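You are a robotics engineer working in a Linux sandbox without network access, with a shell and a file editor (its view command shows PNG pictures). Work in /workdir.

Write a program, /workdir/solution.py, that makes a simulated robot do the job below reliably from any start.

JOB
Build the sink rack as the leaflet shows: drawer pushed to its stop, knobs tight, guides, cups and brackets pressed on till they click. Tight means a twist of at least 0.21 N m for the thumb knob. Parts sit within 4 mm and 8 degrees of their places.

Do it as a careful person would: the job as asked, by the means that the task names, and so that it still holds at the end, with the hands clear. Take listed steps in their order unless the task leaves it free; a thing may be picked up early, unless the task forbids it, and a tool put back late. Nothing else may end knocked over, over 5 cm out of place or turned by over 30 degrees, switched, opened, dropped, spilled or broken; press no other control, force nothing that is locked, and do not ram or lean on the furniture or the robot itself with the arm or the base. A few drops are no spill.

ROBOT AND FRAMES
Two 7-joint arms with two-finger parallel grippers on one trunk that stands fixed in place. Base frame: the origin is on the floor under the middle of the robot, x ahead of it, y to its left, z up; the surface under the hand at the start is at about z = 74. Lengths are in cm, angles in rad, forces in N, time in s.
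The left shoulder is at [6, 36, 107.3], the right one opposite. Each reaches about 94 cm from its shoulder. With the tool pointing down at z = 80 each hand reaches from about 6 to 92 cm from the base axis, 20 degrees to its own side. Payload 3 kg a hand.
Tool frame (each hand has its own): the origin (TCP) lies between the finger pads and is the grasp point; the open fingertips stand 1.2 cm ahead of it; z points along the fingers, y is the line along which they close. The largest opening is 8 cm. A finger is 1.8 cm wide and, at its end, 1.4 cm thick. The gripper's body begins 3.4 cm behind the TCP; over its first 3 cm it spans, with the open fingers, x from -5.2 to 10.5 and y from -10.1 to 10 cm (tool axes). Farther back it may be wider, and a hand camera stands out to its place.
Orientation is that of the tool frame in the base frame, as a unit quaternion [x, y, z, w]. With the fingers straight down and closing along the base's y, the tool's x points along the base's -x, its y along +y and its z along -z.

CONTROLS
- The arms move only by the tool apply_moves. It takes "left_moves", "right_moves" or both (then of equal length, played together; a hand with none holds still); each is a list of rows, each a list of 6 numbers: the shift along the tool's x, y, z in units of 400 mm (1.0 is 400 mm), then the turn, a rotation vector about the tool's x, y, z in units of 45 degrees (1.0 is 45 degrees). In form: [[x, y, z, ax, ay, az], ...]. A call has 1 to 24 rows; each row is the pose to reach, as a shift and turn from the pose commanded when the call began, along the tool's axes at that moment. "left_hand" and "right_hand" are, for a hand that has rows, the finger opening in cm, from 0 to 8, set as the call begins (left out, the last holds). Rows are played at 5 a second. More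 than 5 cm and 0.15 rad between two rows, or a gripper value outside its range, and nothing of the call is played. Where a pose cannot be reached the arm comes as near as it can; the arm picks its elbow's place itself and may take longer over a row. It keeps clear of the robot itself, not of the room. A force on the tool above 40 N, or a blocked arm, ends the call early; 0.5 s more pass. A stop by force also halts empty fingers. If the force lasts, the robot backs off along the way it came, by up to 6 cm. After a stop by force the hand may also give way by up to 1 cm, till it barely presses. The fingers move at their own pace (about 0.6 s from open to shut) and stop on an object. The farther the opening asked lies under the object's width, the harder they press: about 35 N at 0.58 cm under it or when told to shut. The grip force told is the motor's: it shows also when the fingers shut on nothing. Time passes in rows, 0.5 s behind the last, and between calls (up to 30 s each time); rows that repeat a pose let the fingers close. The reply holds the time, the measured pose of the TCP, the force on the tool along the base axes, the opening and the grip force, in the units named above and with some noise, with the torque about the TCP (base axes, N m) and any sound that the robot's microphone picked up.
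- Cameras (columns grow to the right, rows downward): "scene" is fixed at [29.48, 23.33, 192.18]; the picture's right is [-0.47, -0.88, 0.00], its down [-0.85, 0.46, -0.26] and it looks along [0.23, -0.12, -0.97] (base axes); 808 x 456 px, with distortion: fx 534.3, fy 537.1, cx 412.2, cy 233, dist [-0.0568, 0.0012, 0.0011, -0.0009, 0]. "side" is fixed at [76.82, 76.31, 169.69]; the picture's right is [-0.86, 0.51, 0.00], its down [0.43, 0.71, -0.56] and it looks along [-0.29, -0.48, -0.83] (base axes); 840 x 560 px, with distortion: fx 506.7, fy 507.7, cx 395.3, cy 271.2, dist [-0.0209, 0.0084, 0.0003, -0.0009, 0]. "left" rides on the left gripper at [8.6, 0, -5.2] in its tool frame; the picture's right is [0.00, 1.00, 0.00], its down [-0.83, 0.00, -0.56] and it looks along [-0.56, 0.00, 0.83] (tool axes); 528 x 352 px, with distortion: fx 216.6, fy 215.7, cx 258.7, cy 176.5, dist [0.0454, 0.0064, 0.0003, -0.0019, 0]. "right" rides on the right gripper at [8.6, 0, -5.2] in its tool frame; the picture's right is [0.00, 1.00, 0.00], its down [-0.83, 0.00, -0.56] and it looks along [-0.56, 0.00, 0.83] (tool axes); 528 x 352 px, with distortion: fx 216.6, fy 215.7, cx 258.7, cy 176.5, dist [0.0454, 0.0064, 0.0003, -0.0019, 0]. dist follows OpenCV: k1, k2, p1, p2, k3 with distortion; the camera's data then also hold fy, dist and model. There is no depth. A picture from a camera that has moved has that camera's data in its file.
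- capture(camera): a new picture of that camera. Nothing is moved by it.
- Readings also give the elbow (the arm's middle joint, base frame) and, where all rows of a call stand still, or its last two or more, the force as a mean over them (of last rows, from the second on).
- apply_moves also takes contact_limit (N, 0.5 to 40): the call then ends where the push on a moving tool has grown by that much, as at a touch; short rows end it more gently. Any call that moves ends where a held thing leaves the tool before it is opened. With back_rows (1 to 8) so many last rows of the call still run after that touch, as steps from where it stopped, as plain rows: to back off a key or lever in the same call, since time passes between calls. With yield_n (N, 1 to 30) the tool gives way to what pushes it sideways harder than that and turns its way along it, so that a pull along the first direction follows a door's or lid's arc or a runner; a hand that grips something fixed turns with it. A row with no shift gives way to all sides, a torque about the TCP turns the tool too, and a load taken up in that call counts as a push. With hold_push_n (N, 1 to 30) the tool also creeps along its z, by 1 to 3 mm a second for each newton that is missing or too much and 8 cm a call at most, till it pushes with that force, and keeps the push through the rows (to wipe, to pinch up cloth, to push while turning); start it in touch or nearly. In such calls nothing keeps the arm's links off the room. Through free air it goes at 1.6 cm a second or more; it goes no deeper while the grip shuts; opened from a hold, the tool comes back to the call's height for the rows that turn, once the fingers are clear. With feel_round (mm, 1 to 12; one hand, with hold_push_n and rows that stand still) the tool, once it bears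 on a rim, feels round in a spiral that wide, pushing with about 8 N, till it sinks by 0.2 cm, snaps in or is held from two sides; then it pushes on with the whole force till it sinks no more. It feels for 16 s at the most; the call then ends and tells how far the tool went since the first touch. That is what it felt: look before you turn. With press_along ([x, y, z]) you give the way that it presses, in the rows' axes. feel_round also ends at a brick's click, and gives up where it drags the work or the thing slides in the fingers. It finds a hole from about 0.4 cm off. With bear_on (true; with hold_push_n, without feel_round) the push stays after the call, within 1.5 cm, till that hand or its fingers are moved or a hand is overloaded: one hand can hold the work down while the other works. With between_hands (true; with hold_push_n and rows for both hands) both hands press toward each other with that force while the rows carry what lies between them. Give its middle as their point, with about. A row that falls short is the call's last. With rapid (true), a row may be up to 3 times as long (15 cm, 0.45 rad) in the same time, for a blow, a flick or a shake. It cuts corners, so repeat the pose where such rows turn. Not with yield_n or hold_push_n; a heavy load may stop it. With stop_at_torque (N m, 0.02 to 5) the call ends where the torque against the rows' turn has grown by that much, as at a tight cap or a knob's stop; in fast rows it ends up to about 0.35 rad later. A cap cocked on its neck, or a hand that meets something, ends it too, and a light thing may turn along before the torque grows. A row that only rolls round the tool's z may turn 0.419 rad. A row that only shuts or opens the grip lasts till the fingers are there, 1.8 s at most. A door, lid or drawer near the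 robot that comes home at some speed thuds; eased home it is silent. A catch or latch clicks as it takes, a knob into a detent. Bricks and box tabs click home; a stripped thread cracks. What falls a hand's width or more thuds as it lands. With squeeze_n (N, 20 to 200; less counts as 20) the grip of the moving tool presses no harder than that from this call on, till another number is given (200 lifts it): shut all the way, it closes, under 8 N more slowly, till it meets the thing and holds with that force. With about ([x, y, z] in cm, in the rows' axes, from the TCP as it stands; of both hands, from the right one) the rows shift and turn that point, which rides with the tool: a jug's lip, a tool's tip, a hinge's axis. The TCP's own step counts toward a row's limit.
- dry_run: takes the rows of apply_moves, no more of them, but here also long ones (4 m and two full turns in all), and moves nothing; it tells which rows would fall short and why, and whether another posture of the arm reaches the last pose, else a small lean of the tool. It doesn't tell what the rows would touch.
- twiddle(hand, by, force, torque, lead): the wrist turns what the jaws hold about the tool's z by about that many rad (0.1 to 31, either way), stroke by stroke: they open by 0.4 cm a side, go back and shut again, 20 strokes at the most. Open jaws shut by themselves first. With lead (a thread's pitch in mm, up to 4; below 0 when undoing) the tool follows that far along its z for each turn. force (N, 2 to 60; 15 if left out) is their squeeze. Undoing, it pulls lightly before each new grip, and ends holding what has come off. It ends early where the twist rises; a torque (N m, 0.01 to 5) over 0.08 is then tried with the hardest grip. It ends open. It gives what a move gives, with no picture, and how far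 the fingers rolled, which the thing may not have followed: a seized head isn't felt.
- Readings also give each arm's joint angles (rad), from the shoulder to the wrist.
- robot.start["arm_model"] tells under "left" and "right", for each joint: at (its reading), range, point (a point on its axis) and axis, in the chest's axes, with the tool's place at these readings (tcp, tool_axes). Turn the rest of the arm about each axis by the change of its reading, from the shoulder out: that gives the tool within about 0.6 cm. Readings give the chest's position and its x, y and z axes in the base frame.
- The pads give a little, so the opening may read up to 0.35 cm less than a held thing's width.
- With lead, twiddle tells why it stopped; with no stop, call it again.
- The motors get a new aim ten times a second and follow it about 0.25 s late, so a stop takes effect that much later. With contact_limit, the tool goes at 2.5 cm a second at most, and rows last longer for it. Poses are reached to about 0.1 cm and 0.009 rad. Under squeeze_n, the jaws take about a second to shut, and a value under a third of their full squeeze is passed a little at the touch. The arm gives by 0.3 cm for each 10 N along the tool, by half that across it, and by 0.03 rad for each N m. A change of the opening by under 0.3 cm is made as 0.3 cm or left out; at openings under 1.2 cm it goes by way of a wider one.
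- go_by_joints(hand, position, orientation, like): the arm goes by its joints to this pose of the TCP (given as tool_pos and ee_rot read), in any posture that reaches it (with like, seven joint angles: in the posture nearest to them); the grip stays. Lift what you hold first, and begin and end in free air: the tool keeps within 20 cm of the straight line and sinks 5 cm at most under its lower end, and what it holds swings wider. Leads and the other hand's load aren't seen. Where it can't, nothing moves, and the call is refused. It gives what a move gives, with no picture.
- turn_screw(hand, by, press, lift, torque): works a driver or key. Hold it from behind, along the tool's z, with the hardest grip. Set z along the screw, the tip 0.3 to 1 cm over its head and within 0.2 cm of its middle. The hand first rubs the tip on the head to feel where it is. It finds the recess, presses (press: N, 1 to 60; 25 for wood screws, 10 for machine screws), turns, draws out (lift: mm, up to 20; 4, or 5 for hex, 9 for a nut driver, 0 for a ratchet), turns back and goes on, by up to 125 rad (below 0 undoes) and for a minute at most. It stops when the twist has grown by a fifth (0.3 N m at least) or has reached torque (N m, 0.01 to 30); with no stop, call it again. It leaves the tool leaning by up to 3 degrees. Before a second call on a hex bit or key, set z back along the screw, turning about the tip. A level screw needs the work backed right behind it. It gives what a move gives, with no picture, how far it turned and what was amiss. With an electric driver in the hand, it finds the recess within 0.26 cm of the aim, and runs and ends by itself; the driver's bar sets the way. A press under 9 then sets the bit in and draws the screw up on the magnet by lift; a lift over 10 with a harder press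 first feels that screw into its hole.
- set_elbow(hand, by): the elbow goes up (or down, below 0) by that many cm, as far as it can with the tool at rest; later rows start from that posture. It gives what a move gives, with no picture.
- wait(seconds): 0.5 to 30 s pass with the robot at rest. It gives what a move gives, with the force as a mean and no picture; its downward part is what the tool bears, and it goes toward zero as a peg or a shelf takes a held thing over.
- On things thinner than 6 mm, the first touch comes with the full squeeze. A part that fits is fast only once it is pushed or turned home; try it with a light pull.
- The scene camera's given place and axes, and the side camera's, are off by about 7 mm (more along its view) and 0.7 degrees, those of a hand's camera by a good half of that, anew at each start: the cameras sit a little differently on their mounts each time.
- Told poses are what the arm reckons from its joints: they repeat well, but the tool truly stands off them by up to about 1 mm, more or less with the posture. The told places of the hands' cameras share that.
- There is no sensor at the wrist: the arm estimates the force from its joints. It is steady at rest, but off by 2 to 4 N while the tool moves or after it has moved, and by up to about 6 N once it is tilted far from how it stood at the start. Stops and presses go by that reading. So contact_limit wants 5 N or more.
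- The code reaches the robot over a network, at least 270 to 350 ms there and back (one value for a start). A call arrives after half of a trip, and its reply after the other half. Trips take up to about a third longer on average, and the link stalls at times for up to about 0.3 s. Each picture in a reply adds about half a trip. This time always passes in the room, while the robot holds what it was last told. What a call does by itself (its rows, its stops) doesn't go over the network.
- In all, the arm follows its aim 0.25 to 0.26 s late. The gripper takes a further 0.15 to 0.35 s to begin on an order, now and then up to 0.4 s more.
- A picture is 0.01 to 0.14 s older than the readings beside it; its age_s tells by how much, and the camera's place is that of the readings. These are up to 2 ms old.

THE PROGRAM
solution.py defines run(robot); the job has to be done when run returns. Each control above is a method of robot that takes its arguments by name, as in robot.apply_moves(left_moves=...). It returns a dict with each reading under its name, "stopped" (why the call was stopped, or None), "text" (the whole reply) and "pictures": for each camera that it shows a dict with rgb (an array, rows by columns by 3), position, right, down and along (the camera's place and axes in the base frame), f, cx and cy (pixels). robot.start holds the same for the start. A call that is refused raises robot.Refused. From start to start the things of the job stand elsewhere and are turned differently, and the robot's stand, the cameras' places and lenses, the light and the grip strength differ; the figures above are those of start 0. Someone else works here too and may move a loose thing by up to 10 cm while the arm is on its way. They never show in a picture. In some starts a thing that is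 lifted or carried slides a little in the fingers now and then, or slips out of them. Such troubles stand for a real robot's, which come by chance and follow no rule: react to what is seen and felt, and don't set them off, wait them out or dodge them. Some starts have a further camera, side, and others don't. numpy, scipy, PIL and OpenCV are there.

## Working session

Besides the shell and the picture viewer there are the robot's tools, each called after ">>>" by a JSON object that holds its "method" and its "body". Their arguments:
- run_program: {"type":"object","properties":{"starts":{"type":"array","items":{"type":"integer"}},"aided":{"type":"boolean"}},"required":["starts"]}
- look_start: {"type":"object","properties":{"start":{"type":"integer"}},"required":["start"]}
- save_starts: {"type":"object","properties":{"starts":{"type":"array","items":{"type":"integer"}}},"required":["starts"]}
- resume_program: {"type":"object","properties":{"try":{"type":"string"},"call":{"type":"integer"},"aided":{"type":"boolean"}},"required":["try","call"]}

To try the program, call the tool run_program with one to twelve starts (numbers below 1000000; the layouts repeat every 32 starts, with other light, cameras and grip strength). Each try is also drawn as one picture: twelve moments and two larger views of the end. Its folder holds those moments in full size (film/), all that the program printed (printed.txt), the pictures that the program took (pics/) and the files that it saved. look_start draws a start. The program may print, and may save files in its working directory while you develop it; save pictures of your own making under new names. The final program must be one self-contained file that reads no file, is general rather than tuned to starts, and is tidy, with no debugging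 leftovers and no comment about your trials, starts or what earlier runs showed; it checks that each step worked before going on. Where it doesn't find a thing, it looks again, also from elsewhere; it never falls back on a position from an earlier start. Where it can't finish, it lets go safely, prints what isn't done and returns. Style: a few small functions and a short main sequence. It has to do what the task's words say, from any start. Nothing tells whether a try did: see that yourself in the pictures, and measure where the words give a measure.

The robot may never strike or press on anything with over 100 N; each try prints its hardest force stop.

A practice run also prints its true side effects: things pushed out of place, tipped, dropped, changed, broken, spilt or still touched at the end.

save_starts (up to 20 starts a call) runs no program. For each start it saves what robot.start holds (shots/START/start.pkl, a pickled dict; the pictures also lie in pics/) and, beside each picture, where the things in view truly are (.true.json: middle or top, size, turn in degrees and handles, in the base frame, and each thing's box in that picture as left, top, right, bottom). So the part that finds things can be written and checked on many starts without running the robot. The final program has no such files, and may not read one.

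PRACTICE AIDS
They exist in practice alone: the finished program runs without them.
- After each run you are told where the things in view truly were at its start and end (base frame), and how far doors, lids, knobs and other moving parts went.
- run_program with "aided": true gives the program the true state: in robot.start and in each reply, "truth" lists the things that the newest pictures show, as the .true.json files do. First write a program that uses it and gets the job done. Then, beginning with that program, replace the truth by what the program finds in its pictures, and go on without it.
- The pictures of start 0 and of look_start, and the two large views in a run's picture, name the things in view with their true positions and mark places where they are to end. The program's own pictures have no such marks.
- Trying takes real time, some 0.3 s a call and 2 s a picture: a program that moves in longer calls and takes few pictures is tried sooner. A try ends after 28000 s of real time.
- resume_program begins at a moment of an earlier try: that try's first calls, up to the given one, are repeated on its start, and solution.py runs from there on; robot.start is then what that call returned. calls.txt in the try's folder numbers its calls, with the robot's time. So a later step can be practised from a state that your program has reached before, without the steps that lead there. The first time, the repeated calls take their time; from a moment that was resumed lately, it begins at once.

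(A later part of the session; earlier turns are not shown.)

```bash
cd /workdir; cat src/d_vision.py
```

```text
# ------------------------------------------------------------------ pictures

MOUNT = frame((8.64, 0, -5.22), (-0.5623, 0, 0.8269), np.array([-0.8269, 0, -0.5623]))
ANY = (-2, -1, 998, 999)
TINTS = {  # ramps up and down over hue (degrees), saturation and lightness; 'dark' goes by the surroundings
    'white': (ANY, (-2, -1, 0.05, 0.1), (0.6, 0.8, 998, 999)),
    'pale': (ANY, (-2, -1, 0.1, 0.15), (0.28, 0.4, 998, 999)),
    'dark': (ANY, (-2, -1, 0.15, 0.28), (-2, -1, 0.53, 0.7)),
    'grey': ((208, 228, 290, 310), (0.025, 0.055, 0.16, 0.24), (0.25, 0.36, 998, 999)),
    'beige': ((48, 56, 74, 88), (0.08, 0.16, 0.42, 0.55), (0.25, 0.42, 998, 999)),
    'wood': ((47, 54, 66, 71), (0.2, 0.32, 998, 999), ANY),
    'brass': ((63, 69, 90, 100), (0.28, 0.48, 998, 999), ANY),
    'orange': ((16, 27, 47, 53), (0.18, 0.36, 998, 999), ANY),
    'green': ((95, 115, 172, 188), (0.05, 0.12, 998, 999), ANY),
    'blue': ((190, 205, 260, 280), (0.22, 0.34, 998, 999), ANY),
    'red': ((0, 8, 30, 36), (0.22, 0.36, 998, 999), ANY),
}


def fill(canvas, pixels, value):
    cv2.fillConvexPoly(canvas, cv2.convexHull((pixels * 16).astype(np.int32)), value, shift=4)


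class View:
    """A picture from a hand's camera, freed of the lens's distortion. `free` marks the pixels that show the room."""

    def __init__(self, arm, picture):
        self.arm, self.tints = arm, {}
        self.tool = frame(picture['position'], picture['along'], np.array(picture['down'])) @ inv(MOUNT)
        self.tool[:3, 3] = arm.pose[:3, 3]
        self.lens = np.array([[picture['f'], 0, picture['cx']], [0, picture['fy'], picture['cy']], [0, 0, 1]])
        raw = np.ascontiguousarray(picture['rgb'], np.uint8)
        self.size = raw.shape[1::-1]
        maps = cv2.initUndistortRectifyMap(self.lens, np.array(picture['dist']), None, self.lens, self.size, cv2.CV_32FC1)
        self.rgb = cv2.remap(raw, *maps, cv2.INTER_CUBIC, borderMode=cv2.BORDER_REPLICATE)
        free = cv2.remap(np.ones(raw.shape[:2], np.uint8), *maps, cv2.INTER_NEAREST)
        for piece in finger_pieces(arm.width):
            fill(free, self.pixels(carry(self.tool, piece.corners)), 0)
        self.free = cv2.erode(free, np.ones((7, 7)), borderValue=0)
        self.hands = [Thing(hand_kind(round(arm.other.width, 1)), arm.other.pose)]
        self.blot = 71 if arm.load or arm.other.load else int(1100 / (self.eye[2] - TABLE)) | 1
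        samples = raw[::4, ::4].reshape(-1, 3).astype(np.float32)
        samples = samples[samples.max(1) < 252]
        self.white = samples[samples.min(1) >= np.percentile(samples.min(1), 90)].mean(0)

    @property
    def pose(self):
        return self.tool @ MOUNT @ self.arm.camera_fix

    @property
    def eye(self):
        return self.pose[:3, 3]

    @property
    def matrix(self):
        return self.lens @ inv(self.pose)[:3]

    def pixels(self, points):
        seen = carry(self.matrix, points)
        return seen[..., :2] / np.maximum(seen[..., 2:], 0.2)

    def shows(self, points):
        columns, rows = np.clip(self.pixels(points).round(), 0, np.subtract(self.size, 1)).astype(int).T
        return (self.free[rows, columns] > 0) & (carry(self.matrix, points)[:, 2] > 3)

    def smooth(self):
        return cv2.GaussianBlur(self.rgb.astype(np.float32), (0, 0), 0.7) / self.white

    def tint(self, name):
        """How surely each pixel has that tint, from 0 to 255."""
        if not self.tints:
            red, green, blue = cv2.split(np.log(self.smooth() + 0.02))
            saturation, hue = cv2.cartToPolar(red - green, green - blue, angleInDegrees=True)
            surroundings = cv2.morphologyEx(green, cv2.MORPH_CLOSE, np.ones((self.blot, self.blot)))
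            for tint, ramps in TINTS.items():
                sure, lightness = 255, np.exp(green - 0.65 * surroundings * (tint == 'dark'))
                for value, (a, b, c, d) in zip((hue, saturation, lightness), ramps):
                    sure = sure * np.clip(np.minimum((value - a) / (b - a), (d - value) / (d - c)), 0, 1)
                self.tints[tint] = sure.astype(np.uint8)
        return self.tints[name]

    def hidden(self, points, things):
        """Which of the points lie behind the things or the other hand."""
        eye, hidden = self.eye, np.zeros(len(points), bool)
        rays = unit(points - eye)
        for thing in things + self.hands:
            to_thing, back = thing.middle - eye, inv(thing.pose)
            near = np.linalg.norm(np.cross(rays, to_thing), axis=1) < thing.kind.shape.radius + 0.2
            hidden[near] |= thing.kind.shape.hides(carry(back, points[near]), carry(back, eye), thing.kind.margin)
        return hidden


def blank(canvas, matrix, things, tints, over=np.inf):
    """Sets to zero where the things show one of the tints, or stand higher than `over`."""
    for thing in things:
        for corners, tint in thing.kind.shape.patches:
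            if tint in tints and tint != 'white' or (corners @ thing.pose[2, :3]).max() + thing.pose[2, 3] > over:
                seen = carry(matrix @ thing.pose, corners)
                if seen[:, 2].min() > 2:
                    fill(canvas, seen[:, :2] / seen[:, 2:], 0)


def plan(views, tint, height, known=()):
    """Map, on the relief's grid, of how surely the views agree on a tint at that height that no known thing explains."""
    cells = np.array([[0, Relief.CELL, Relief.CORNER[0]], [Relief.CELL, 0, Relief.CORNER[1]], [0, 0, height], [0, 0, 1]])
    total, count = np.zeros(Relief.SIZE, np.float32), np.full(Relief.SIZE, 0.5, np.float32)
    for view in views:
        shown, new = view.free.copy(), np.ones_like(view.free)
        blank(shown, view.matrix, known, [], height + 3)
        blank(new, view.matrix, [*known, *view.hands], [tint])
        layers = shown, view.tint(tint) * shown * cv2.erode(new, np.ones((5, 5)))
        free, sure = (cv2.warpPerspective(layer, view.matrix @ cells, Relief.SIZE[::-1], flags=cv2.WARP_INVERSE_MAP | 1)
                      for layer in layers)
        total += sure
        count += free
    return total / count / 255


def spots(views, tint, height, size, known):
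    """Places where a patch of that tint and about that size stands out, the clearest first."""
    coarse = 2 * Relief.CELL
    sure = cv2.resize(plan(views, tint, height, known), None, fx=0.5, fy=0.5, interpolation=cv2.INTER_AREA)
    peaks = cv2.GaussianBlur(sure, (0, 0), 0.35 * size / coarse) - cv2.GaussianBlur(sure, (0, 0), 1.1 * size / coarse)
    cells = np.argwhere((peaks > 0.025) & (peaks == cv2.dilate(peaks, np.ones((9, 9)))))
    return [np.r_[Relief.CORNER + (cell + 0.25) * coarse, height] for cell in cells[np.argsort(-peaks[tuple(cells.T)])]]


# ------------------------------------------------------------------ finding things by their tints

class Judge:
    """Tells how well a kind of thing, in poses near one place, agrees with the tints in the views."""
    TILE = 96

    def __init__(self, kind, middle, views, others, most=4, margin=1):
        self.shape, self.tints = kind.shape, sorted({patch[1] for patch in kind.shape.patches})
        self.reach = max(1.25 * kind.shape.radius + 1, kind.shape.radius + margin)
        probes = middle + 0.4 * kind.shape.radius * np.array([X, -X, Y, -Y])
        views = sorted((view for view in views if view.shows(probes).any()), key=lambda view: np.linalg.norm(view.eye - middle))
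        tiles = sorted((self.tile(view, middle, others) for view in views[:most + 2]), key=lambda tile: -tile[0])[:most]
        self.views = [tile[1] for tile in tiles]
        if tiles:
            self.matrices, self.eyes, free, sure = (np.array(column) for column in list(zip(*tiles))[2:])
            self.free, self.sure = np.vstack(free), [np.vstack(sure[:, k]).astype(np.float32) for k in range(len(self.tints))]

    def tile(self, view, middle, others):
        """Worth, view, camera, free pixels and tints of a small picture that is centred on the place."""
        eye, size = view.eye, (self.TILE, self.TILE)
        distance = np.linalg.norm(middle - eye)
        focal, half = self.TILE / 2 * distance / self.reach, self.TILE / 2
        matrix = np.array([[focal, 0, half], [0, focal, half], [0, 0, 1]]) @ inv(frame(eye, middle - eye, view.pose[:3, 1]))[:3]
        warp = view.matrix[:, :3] @ inv(matrix[:, :3])
        free, *sure = (cv2.warpPerspective(layer, warp, size, flags=cv2.WARP_INVERSE_MAP | 1)
                       for layer in [view.free] + [view.tint(tint) for tint in self.tints])
        grid = np.mgrid[1:self.TILE:3, 1:self.TILE:3][::-1].reshape(2, -1).T
        rays = np.c_[grid, np.ones(len(grid))] @ inv(matrix[:, :3]).T
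        depths = np.clip((eye[2] - middle[2]) / np.maximum(-rays[:, 2], 1e-3), distance / 2, distance + self.reach)
        hidden = view.hidden(eye + rays * depths[:, None], others).reshape(self.TILE // 3, -1)
        free[np.kron(hidden, np.ones((3, 3))) > 0] = 0
        blank(free, matrix, others + view.hands, self.tints)
        free = cv2.erode(free, np.ones((5, 5)))
        near = [np.maximum(0, 1 - cv2.distanceTransform((layer * free < 128).view(np.uint8), cv2.DIST_L2, 3) / 14) for layer in sure]
        return free[24:-24, 24:-24].mean() ** 2 / distance, view, matrix, eye, free, np.stack([np.divide(sure, 255), near], -1)

    def score(self, pose):
        """From 0 to 1: how much more each tint shows inside its outline than round it."""
        if not self.views:
            return 0
        corners = carry(pose, self.shape.patch_corners)
        seen = carry(self.matrices, corners)
        pixels = np.clip(seen[..., :2] / np.maximum(seen[..., 2:], 0.2), -200, 300)
        farthest = np.maximum.reduceat(np.linalg.norm(corners - self.eyes[:, None], axis=2), self.shape.patch_firsts[:-1], axis=1)
        canvas = np.zeros((len(self.views), self.TILE, self.TILE), np.uint8)
        for tile, points, order in zip(canvas, pixels, np.argsort(-farthest)):
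            for k in order:
                fill(tile, points[slice(*self.shape.patch_firsts[k:k + 2])], 1 + self.tints.index(self.shape.patches[k][1]))
        total, weights = 0, 1e-6
        for k, sure in enumerate(self.sure):
            outline = (canvas.reshape(self.free.shape) == k + 1).view(np.uint8)
            inside, ring = outline & self.free, (cv2.dilate(outline, np.ones((9, 9))) - outline) & self.free
            (within, near), round_it = cv2.mean(sure, inside)[:2], cv2.mean(sure, ring)[0]
            share = cv2.countNonZero(inside) / (cv2.countNonZero(outline) + 1)
            weight = min(1, cv2.countNonZero(outline) * (2 * self.reach / self.TILE) ** 2 / len(self.views) / 1.5)
            total += weight * max(within - round_it, 0.3 * near * (1 - round_it)) * min(1, 2 * share)
            weights += weight
        return total / weights - max(0, TABLE - 0.3 - corners[:, 2].min()) / 3

    def climb(self, pose, spread, steps, basis=None):
        """The best score and pose that random steps of shrinking size find."""
        best, step = self.score(pose), None
        for size in np.geomspace(1.2, 0.25, steps):
            if step is None:
                step = RANDOM.normal(size=6) * spread * size * (RANDOM.random(6) < 0.6)
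                if basis is not None:
                    step = basis @ step
                elif RANDOM.random() < 0.25:
                    step[:3] = 2 * step[0] * unit(pose[:3, RANDOM.integers(3)] * (1, 1, 0))
            trial = nudged(pose, carry(pose, self.shape.middle), step)
            score = self.score(trial)
            best, pose, step = (score, trial, step) if score > best else (best, pose, None)
        return best, pose


def nudged(pose, pivot, step):
    return shift(pivot) @ untwist(step) @ shift(-pivot) @ pose


def floor_at(things, spot):
    """Height of the table, or of the highest floor of a thing, under the spot."""
    floors = [thing.pose[2, 3] + FLOORS[thing.kind] for thing in things if thing.kind in FLOORS
              and (np.abs(carry(inv(thing.pose), spot)[:2]) < thing.kind.shape.corners.max(0)[:2]).all()]
    return max([TABLE] + [floor for floor in floors if floor < spot[2] + 1])


def resting(kind, ways, points, spot, floor):
    """The poses in which the thing lies in one of the ways on the floor, with one of those points of it over the spot."""
    poses = []
    for way, yaw, point in itertools.product(ways, kind.yaws, np.atleast_2d(points)):
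        pose = turn(Z, yaw) @ way
        poses.append(shift(*(spot - carry(pose, point))[:2], floor - carry(pose, kind.shape.corners)[:, 2].min()) @ pose)
    return poses


def guesses(kind, poses, views, others, count, steps, known=()):
    """The best of the poses, unlike each other and improved, with their scores; the best first."""
    judge = Judge(kind, carry(np.array(poses), kind.shape.middle).mean(0), views, others, 3 if count > 1 else 2)
    scores, starts = np.array([judge.score(pose) for pose in poses]), list(known)
    for k in np.argsort(-scores):
        if len(starts) < count and scores[k] > 0.05 and all(kind.angle(poses[k], other) > 30 for other in starts):
            starts.append(poses[k])
    return sorted((judge.climb(pose, kind.spread(pose), steps) for pose in starts), key=lambda guess: -guess[0])


# ------------------------------------------------------------------ fitting edges

def edge_samples(thing, view, others, reach):
    """For the edge points that show: edge strength across each, by half pixels, and how they move in the picture
    with the thing (the first six columns) and with the camera."""
    shape, camera = thing.kind.shape, view.pose
    index, bounds = shape.seen_from(carry(inv(thing.pose), camera[:3, 3]))
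    points = carry(thing.pose, shape.points[index])
    keep = view.shows(points) & ~view.hidden(points, others)
    index, bounds, points = index[keep], bounds[keep], points[keep]
    pixels, seen = view.pixels(points), carry(inv(camera), points)
    along = unit(view.pixels(points + 0.01 * shape.along[index] @ thing.pose[:3, :3].T) - pixels)
    across = along[:, ::-1] * (1, -1)
    steps = np.arange(-reach - 0.5, reach + 0.6, 0.5)
    places = (pixels[:, None] + steps[:, None] * across[:, None])[:, None] + (np.arange(-1, 2)[:, None] * along[:, None])[:, :, None]
    if not len(points):
        return np.zeros((0, len(steps) - 2)), np.zeros((0, 12))
    colours = cv2.remap(view.smooth(), places.reshape(len(points), -1, 2).astype(np.float32), None, cv2.INTER_CUBIC,
                        borderMode=cv2.BORDER_REPLICATE).reshape(len(points), 3, -1, 3).mean(1)
    strength = np.linalg.norm(colours[:, 2:] - colours[:, :-2], axis=2)
    slope = across * view.lens.diagonal()[:2] / seen[:, 2:]
    by_camera = np.c_[slope, -(slope * seen[:, :2]).sum(1) / seen[:, 2]]
    by_room = by_camera @ camera[:3, :3].T
    return strength, np.c_[by_room, np.cross(points - thing.middle, by_room), -by_camera, -np.cross(seen, by_camera)]


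def ridges(strength):
    """Edge strength, capped and measured against its surroundings."""
    capped = (strength / (strength + 0.08)).astype(np.float32)
    return capped - cv2.GaussianBlur(capped, (0, 1), 5, borderType=cv2.BORDER_REPLICATE)


def best_step(strength, moves, spread):
    """The step, drawn round zero with that spread, that lays the points on the strongest edges."""
    gain, middle, rows = ridges(strength), strength.shape[1] // 2, np.arange(len(strength))
    mean, scatter = np.zeros(len(spread)), np.eye(len(spread))
    for blur in (3, 3, 2, 2, 1.5, 1, 1, 0.5):
        draws = RANDOM.multivariate_normal(mean, scatter, 250, method='cholesky')
        columns = np.clip(np.rint(2 * (draws * spread) @ moves.T).astype(int) + middle, 0, 2 * middle)
        scores = cv2.GaussianBlur(gain, (0, 1), blur)[rows, columns].mean(1) - 0.001 * (draws ** 2).sum(1)
        elite = draws[np.argsort(-scores)[:25]]
        scatter = 0.8 * np.cov((elite - mean).T, ddof=0) + 0.2 * scatter + 1e-6 * np.eye(len(spread))
        mean = elite.mean(0)
    return mean * spread


def nearest_edges(strength):
    """Offset (pixels) and weight of the edge nearest to each point."""
    offsets, rows = (np.arange(1, strength.shape[1] - 1) - strength.shape[1] // 2) / 2, np.arange(len(strength))
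    inner = strength[:, 1:-1]
    merit = ((inner >= strength[:, :-2]) & (inner > strength[:, 2:])) * inner * np.exp(-0.5 * (offsets / 1.2) ** 2)
    peak = merit.argmax(1)
    before, at, after = (strength[rows, peak + k] for k in range(3))
    offset = offsets[peak] + 0.25 * (before - after) / np.minimum(before - 2 * at + after, -1e-6)
    weight = (merit[rows, peak] > 0) * at ** 2 / (at ** 2 + 0.05 ** 2) / (1 + (offset / 0.9) ** 2) ** 2
    return np.where(weight > 0, offset, 0), weight


def weakest_agreement(moves, weights):
    """How well the edges agree that fix the thing along the line where they agree least."""
    ways, few = unit(moves[:, :3]), 2 * np.eye(3)
    return eigh(ways.T * weights @ ways + few * weights.mean(), ways.T @ ways + few, eigvals_only=True)[0]


def fit(thing, views, others, spread, basis=np.eye(6), camera_spread=np.zeros(6), searches=(1, 0.35)):
    """Moves the thing, and with a camera spread the first view's camera, till its edges lie on those in the views.
    `spread` is how far off it may be along the axes of `basis`. Returns how well the edges agree, from 0 to 1."""
    arm, spread = views[0].arm, np.r_[spread, camera_spread]
    scale = np.eye(12) * spread
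    scale[:6, :6] = basis @ scale[:6, :6]
    scale, gone, agreement = scale[:, spread > 0], np.zeros((spread > 0).sum()), 0
    for search in (*searches, 0, 0, 0, 0):
        samples = [edge_samples(thing, view, others, 14 if search else 3) for view in views]
        strength, moves = (np.vstack(column) for column in zip(*samples))
        if len(strength) < 12:
            return 0
        if search:
            some = RANDOM.permutation(len(moves))[:900]
            step = best_step(strength[some], moves[some] @ scale, np.full(len(gone), search))
        else:
            offsets, weights = nearest_edges(strength)
            weighted, agreement = (moves @ scale).T * weights, weakest_agreement(moves, weights)
            step = np.linalg.solve(weighted @ moves @ scale + 4 * np.eye(len(gone)), weighted @ offsets - 4 * gone)
        gone += step
        thing.pose = nudged(thing.pose, thing.middle, scale[:6] @ step)
        arm.camera_fix = arm.camera_fix @ untwist(scale[6:] @ step)
    return agreement


def telling(thing, views, others):
    """From 0.5 to 1: how far the views agree that it is dark where the thing has its telltales."""
    points, darkness = carry(thing.pose, np.reshape(thing.kind.telltales, (-1, 3))), [1]
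    for view in views if len(points) else ():
        columns, rows = view.pixels(points[view.shows(points) & ~view.hidden(points, others)]).round().astype(int).T
        darkness.extend(cv2.dilate(view.tint('dark'), np.ones((3, 3)))[rows, columns] / 255)
    return 0.5 + 0.5 * np.mean(darkness) ** 2


def merit(thing, views, others, spread=None):
    """Fits the thing to the best of the views and tells, from 0 to about 1, how well tints and edges then agree."""
    judge = Judge(thing.kind, thing.middle, views, others)
    if not judge.views:
        return 0
    agreement = fit(thing, judge.views, others, thing.kind.slack(thing.pose) if spread is None else spread)
    return np.sqrt(max(judge.score(thing.pose), 0) * agreement) * telling(thing, judge.views, others) / thing.kind.plain


def refit(thing, views, others):
    """Fits a thing that can only have moved along the table."""
    return merit(thing, views, others, thing.kind.slack(thing.pose) * (1, 1, 0, 0, 0, 1))


def level(kind, pose):
    """The pose of a round thing, spun so that its grips stand upright."""
    if kind.spin is None:
        return pose
    return max((pose @ spin for spin in turns(kind.spin, 120)), key=lambda spun: spun[2, :3] @ np.cross(Y, kind.spin))


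def laid_flat(thing, others):
    """The thing in the nearest pose in which it rests flat on what is under it, and by how many degrees that tilts it."""
    kind, pose = thing.kind, level(thing.kind, thing.pose)
    up = max((pose[:3, :3] @ (rest @ inv(same))[2, :3] for rest in kind.rests for same in kind.alike), key=lambda up: up[2])
    tilt = np.arccos(min(up[2], 1))
    pose = nudged(pose, thing.middle, np.r_[0, 0, 0, unit(np.cross(up, Z)) * tilt])
    return Thing(kind, raised(pose, floor_at(others, thing.middle) - carry(pose, kind.shape.corners)[:, 2].min())), np.degrees(tilt)


def settle(thing, views, others):
    """Like `merit`, but takes the thing to lie flat unless the views speak against that."""
    worth = merit(thing, views, others)
    flat, tilt = laid_flat(thing, others)
    flat_worth = merit(flat, views, others, thing.kind.slack(flat.pose) * (1, 1, 0.3, 0, 0, 1)) if tilt < 25 else 0
    if flat_worth > 0.9 * worth and not clashes(flat, others):
        thing.pose = flat.pose
        return max(worth, flat_worth)
    thing.pose = level(thing.kind, thing.pose)
    return 0.95 * worth


def clashes(thing, others):
    """Whether the thing would fill room that another fills."""
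    points = carry(thing.pose, thing.kind.shape.points[::5])
    return any((other.kind.shape.depth(carry(inv(other.pose), points)) < -0.2).mean() > 0.2 for other in others
               if np.linalg.norm(other.middle - thing.middle) < other.kind.shape.radius + 1)


def weighed(kind, poses, views, others):
    """Merit and fitted pose for each of the poses."""
    things = [Thing(kind, pose) for pose in poses]
    return [(settle(thing, views, others) * (not clashes(thing, others)), thing.pose) for thing in things]


def best_of(found):
    return max([(0, None), *found], key=lambda entry: entry[0])


def resolve(kind, pose, views, others):
    """The merit and the likeliest pose of a thing that lies about where that pose says, in whatever way."""
    found = [(0, pose)]
    for count, steps in ((4, 40), (6, 50)) if kind.leans else ((3, 70),):
        middle = carry(found[0][1], kind.shape.middle)
        poses = resting(kind, kind.rests + kind.leans, kind.shape.middle, middle, floor_at(others, middle))
        found = guesses(kind, poses, views, others, count, steps, [guess[1] for guess in found[:2]])
    return best_of(weighed(kind, [pose for score, pose in found[:3] if score > 0.8 * found[0][0]], views, others))


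def sightings(kind, views, others, allowed):
    """Rough poses in which the views seem to show a thing of that kind at an allowed spot, the likeliest first."""
    found = []
    for tint, points, size in kind.cues:
        heights = [TABLE + 0.2 + carry(rest, points)[..., 2].mean() - carry(rest, kind.shape.corners)[:, 2].min() for rest in kind.rests]
        heights = [max(heights), min(heights)] if np.ptp(heights) > 4 else [np.median(heights)]
        heights += [heights[-1] + other.pose[2, 3] - TABLE for other in others if other.kind is SHELF and other.fitted]
        for height in heights:
            for spot in list(filter(allowed, spots(views, tint, height, size, others)))[:20]:
                found += guesses(kind, resting(kind, kind.rests, points, spot, floor_at(others, spot)), views, others, 1, 30)
    things = [Thing(kind, pose) for score, pose in sorted(found, key=lambda guess: -guess[0])[:10] if score > 0.15]
    return [thing.pose for thing in sorted(things, key=lambda thing: -merit(thing, views, others))]


def search(kind, views, others, allowed, known=(), tries=3):
    """The merit and the pose of the clearest thing of that kind that the views show, at a known pose or elsewhere."""
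    def leads():
        yield from known
        yield from sightings(kind, views, others, allowed)

    best, tried = best_of(weighed(kind, known, views, others)), []
    for pose in leads() if best[0] < CLEAR else ():
        middle = carry(pose, kind.shape.middle)
        if all(np.linalg.norm(middle - place) > 0.8 for place in tried):
            tried.append(middle)
            worth, pose = resolve(kind, pose, views, others)
            DEBUG > 1 and print('    ', kind.name, middle.round(1), round(worth, 2))
            best = best_of([best, (worth and worth * allowed(carry(pose, kind.shape.middle)), pose)])
        if len(tried) == tries or best[0] > CLEAR:
            break
    return best_of([best, *weighed(kind, [best[1] @ twin for twin in kind.twins if best[0] > DOUBTFUL / 2], views, others)])


DOUBTFUL, SURE, CLEAR = 0.42, 0.6, 0.8
```

```bash
cd /workdir; cat src/e_look.py src/f_stock.py
```

```text
# ------------------------------------------------------------------ looking

def capture(arm):
    return View(arm, arm.shop.call('capture', camera=arm.side)['pictures'][arm.side])


def vantages(arm, points, distance, slants, left_out):
    """Tool poses from which the camera looks at the points, the lines of sight, and the cost of each."""
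    middle, relief, in_sight = points.mean(0), arm.shop.relief(), arm.shop.relief(*left_out)
    cameras = np.array([shift(middle) @ turn(Z, heading) @ turn(X, 180 - slant) @ shift(0, 0, -distance * stretch)
                        for heading in range(0, 360, 30) for slant in slants for stretch in (1, 1.25, 1.55)])
    tools, eyes = cameras @ inv(MOUNT), cameras[:, :3, 3]
    costs, joints = arm.costs(tools, relief)
    costs += 2.5 * (np.linalg.norm(eyes - middle, axis=1) / distance - 1)
    if arm.other.load:
        back, hand = inv(arm.other.pose), hand_kind(round(arm.other.width, 1)).shape
        costs += [5 * hand.hides(carry(back, points), carry(back, eye)).mean() for eye in eyes]
        costs[arm.gaps(joints) < 3.5] = np.inf
    costs[relief.headroom(carry(tools, arm.outline()), relief.wide) < 1.5] = np.inf
    rays = unit(eyes[:, None] - points)
    sights = points[:, None] + rays[:, :, None] * np.arange(1.5, distance, 0.5)[:, None]
    costs += 5 * (in_sight.headroom(sights, in_sight.top) < -0.3).mean(1)
    return tools, unit(eyes - middle), costs


def look(arm, points, distance, count, slants=(20, 34, 48), left_out=(), had=()):
    """Pictures of the points from several sides, other than those of the views already had."""
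    points, views = np.atleast_2d(points), []
    tools, lines, costs = vantages(arm, points, distance, slants, left_out)

    def likeness(line):
        return 6 * np.maximum(0, 1 - np.linalg.norm(lines - line, axis=1) / 0.85)

    costs += sum(likeness(unit(view.eye - points.mean(0))) for view in had)
    for _ in range(count + 5):
        if len(views) == count or not np.isfinite(costs).any():
            break
        best = np.argmin(costs + np.linalg.norm(twist(inv(arm.pose) @ tools)[:, 3:], axis=1) * 0.4)
        try:
            arm.travel(tools[best], None if arm.load else WIDEST)
            views.append(capture(arm))
        except Blocked as trouble:
            print(trouble)
        costs += likeness(lines[best])
        costs[best] = np.inf
    return views


class Shop:
    """The robot, its arms and what is known of the things on the table."""

    def __init__(self, robot):
        self.robot, self.readings, self.things = robot, dict(robot.start), []
        self.arms = [Arm(self, 'left'), Arm(self, 'right')]
        self.known, self.table, self.ground = False, None, np.full(Relief.SIZE, TABLE, np.float32)
        self.clicks, self.last_seen = 0, {}

    def call(self, name, **arguments):
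        """Gives an order to the robot; counts the clicks heard and notices a load that is lost."""
        reply = getattr(self.robot, name)(**arguments)
        self.readings.update(reply)
        self.clicks += 'snap' in reply.get('text', '')
        for arm in self.arms:
            if arm.load and arm.width < min(arm.grip.width / 2, 0.6):
                lost, arm.load = Thing(arm.load.kind, arm.pose @ arm.hold), None
                self.last_seen[lost.kind] = lost.middle
                raise Trouble(f'the {lost.kind.name} has left the {arm.side} hand')
        return reply

    def missing(self, kind):
        """How many things of that kind are not accounted for."""
        return COUNTS[kind] - len(self.all(kind)) - any(arm.load and arm.load.kind is kind for arm in self.arms)

    def forget(self, thing):
        self.things.remove(thing)
        self.last_seen[thing.kind] = thing.middle

    def all(self, kind):
        return [thing for thing in self.things if thing.kind is kind]

    def without(self, *left_out):
        return [thing for thing in self.things if thing not in left_out]

    def relief(self, *left_out):
        return Relief(self.without(*left_out) if self.known else [UNSEEN], self.ground)

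    def loose(self, kind):
        return [thing for thing in self.all(kind) if not thing.fitted]

    def on_table(self, spot, margin):
        return Relief.under(spot, self.table) > margin

    def at_hand(self, spot):
        return self.on_table(spot, -1.5) and np.linalg.norm(self.nearest_arm(spot).pivots[0] - spot) < 100

    def nearest_arm(self, point):
        return min(self.arms, key=lambda arm: np.linalg.norm(arm.pivots[0] - point))


# ------------------------------------------------------------------ taking stock

def table_top(views):
    """Map of how far inside the table's edge each spot is."""
    bright = (plan(views, 'pale', TABLE) > 0.45).astype(np.uint8)
    outlines = cv2.findContours(cv2.morphologyEx(bright, cv2.MORPH_OPEN, np.ones((7, 7))), cv2.RETR_EXTERNAL, cv2.CHAIN_APPROX_SIMPLE)[0]
    areas = [cv2.contourArea(outline) for outline in outlines]
    top = np.zeros_like(bright)
    cv2.fillConvexPoly(top, cv2.convexHull(np.vstack([o for o, area in zip(outlines, areas) if area > max(areas) / 5])), 1)
    return Relief.CELL * (cv2.distanceTransform(top, cv2.DIST_L2, 3) - cv2.distanceTransform(1 - top, cv2.DIST_L2, 3))


def cloths(views):
    """Heights of the cloths on the table."""
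    cloth = (plan(views, 'blue', TABLE + 1) + plan(views, 'red', TABLE + 1) > 0.35).astype(np.uint8)
    cloth = cv2.morphologyEx(cloth, cv2.MORPH_CLOSE, np.ones((3, 3)))
    cloth &= cv2.dilate(cv2.erode(cloth, np.ones((19, 19))), np.ones((49, 49)))
    return TABLE + np.minimum(4, 1.5 * Relief.CELL * cv2.distanceTransform(cloth, cv2.DIST_L2, 3))


def likeliest(kind, poses, views, others):
    """The merit and pose of a big thing that stands level near one of the poses."""
    judge = Judge(kind, carry(np.array(poses), kind.shape.middle).mean(0), views, others, 5, 10)
    best = np.argsort([judge.score(pose) for pose in poses])[-3:]
    things = [Thing(kind, judge.climb(poses[k], kind.spread(poses[k]) / 2, 50)[1]) for k in best]
    return best_of((merit(thing, views, others, kind.slack(thing.pose) * (2, 2, 0, 0, 0, 1)), thing.pose) for thing in things)


def furnish(shop, kind, poses, views):
    """Adds a tray or the leaflet, which stands near one of the poses."""
    worth, pose = likeliest(kind, poses, views, shop.things)
    if worth:
        shop.things.append(Thing(kind, pose))


def behind(base):
    """Where the leaflet may stand."""
    return [shift(base.middle[0] + x, base.middle[1] + y, TABLE) @ turn(Z, yaw) @ LEAFLET.rests[0]
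            for x in np.arange(14, 31, 1.5) for y in np.arange(-9, 10, 1.5) for yaw in range(-105, -74, 6)]


def beneath(part):
    """Where the tray under a part may lie."""
    return [shift(part.middle[0] + x, part.middle[1] + y, TABLE) @ turn(Z, -90) for x in range(-17, 6, 2) for y in range(-13, 10, 2)]


def survey(shop, forward=(50, 76), slants=(10, 22)):
    """Pictures of the whole table."""
    views = []
    for arm, sideways in zip(shop.arms, ((12, 35, 58), (10, -15, -40))):
        for k, y in enumerate(sideways):
            for x in forward[::(-1) ** k]:
                views += look(arm, (x, y, TABLE), 33, 1, slants)
    return views


def calibrate(arm, base):
    """Finds how the hand's camera really sits, from pictures of the base."""
    views = look(arm, carry(base.pose, [(u, v, 2) for u, v in STUDS]), 19, 5, (8, 30, 48))
    for _ in range(2):
        base.pose[2, 3] = TABLE
        agreement = fit(base, views, arm.shop.without(base), BASE.slack(base.pose) * (1, 1, 0.2, 0.5, 0.5, 1), camera_spread=CAMERA_SLACK)
    DEBUG and print(arm.side, len(views), round(agreement, 2), (twist(arm.camera_fix) * [1, 1, 1, 57, 57, 57]).round(2), base.middle.round(2))
    return views


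def within(distance, middle):
    return lambda spot: np.linalg.norm((spot - middle)[:2]) < distance


def close_views(arm, thing, count=2, farther=0, **options):
    points = carry(thing.pose, thing.kind.shape.points[::len(thing.kind.shape.points) // 14])
    return look(arm, points, 10 + thing.kind.shape.radius + farther, count, left_out=[thing], **options)


def inspect(arm, thing):
    """Looks closely at a loose thing, or for it round its place, and corrects its pose. Returns the views that show it."""
    shop, kind = arm.shop, thing.kind
    for count, farther in ((2, 0), (2, 10), (3, 0)):
        views = close_views(arm, thing, count, farther)
        worth, pose = search(kind, views, shop.without(thing), within(14, thing.middle), [thing.pose])
        DEBUG and print('inspect', kind.name, thing.middle.round(1), len(views), round(worth, 2), pose is None or np.round(gap(pose, thing.pose), 1))
        moved = worth > DOUBTFUL and np.linalg.norm(carry(pose, kind.shape.middle) - thing.middle)
        if worth > DOUBTFUL:
            thing.pose = pose
        if worth > SURE and moved < 3 and not farther:
            return views
        if worth < DOUBTFUL and farther:
            break
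    return []


def gather(shop, kind, views, closely):
    """Adds what the views show of the missing things of that kind."""
    refuted = []
    while shop.missing(kind) and len(refuted) < 3:
        worth, pose = search(kind, views, shop.things, lambda spot: shop.at_hand(spot) and not any(near(spot) for near in refuted))
        DEBUG and print('gather', kind.name, round(worth, 2), pose is None or carry(pose, kind.shape.middle).round(1))
        if worth < DOUBTFUL:
            return
        thing = Thing(kind, pose)
        shop.things.append(thing)
        if closely and not inspect(shop.nearest_arm(thing.middle), thing):
            shop.things.remove(thing)
            refuted.append(within(3, carry(pose, kind.shape.middle)))


def look_again(shop, kind):
    """Looks for a missing thing round where one was last seen, then all over the table."""
    if kind in shop.last_seen:
        spot = shop.last_seen.pop(kind)
        spot[2] = floor_at(shop.things, spot)
        gather(shop, kind, look(shop.nearest_arm(spot), spot + np.c_[circle(5, sides=8), np.ones(8)], 24, 4, (10, 25, 40)), True)
    if shop.missing(kind):
        gather(shop, kind, survey(shop, RANDOM.uniform((38, 68), (55, 88)), (22, 36)), True)


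def take_stock(shop):
    """Finds all the parts and the things round them, and calibrates the cameras."""
    views = survey(shop)
    shop.table, cloth = table_top(views), cloths(views)
    for kind in (BASE, DRAWER, POST, SHELF, CUP):
        gather(shop, kind, views, False)
    base = shop.all(BASE)[0]
    furnish(shop, LEAFLET, behind(base), views)
    base.fitted, shop.known, shop.ground = True, True, np.maximum(cloth, TABLE + 4)
    for arm in shop.arms[::-1]:
        views += calibrate(arm, base)
    shop.things = shop.without(*shop.all(CUP))
    furnish(shop, DRAWER_TRAY, beneath(shop.all(DRAWER)[0]), views)
    furnish(shop, SHELF_TRAY, beneath(shop.all(SHELF)[0]), views)
    for thing in shop.without(base):
        (settle if thing.kind in COUNTS else refit)(thing, views, shop.without(thing))
    small = (CUP, ROD, BRACKET, KNOB, GUIDE)
    for kind in small:
        gather(shop, kind, views, False)
    shop.table, shop.ground = table_top(views[:12]), cloths(views[:12])
    for kind in (DRAWER, *small):
        for thing in shop.all(kind):
            if not inspect(shop.nearest_arm(thing.middle), thing):
                shop.things.remove(thing)
        gather(shop, kind, views, True)


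CAMERA_SLACK = np.repeat([0.25, 0.005], 3)
DEBUG = 0
```

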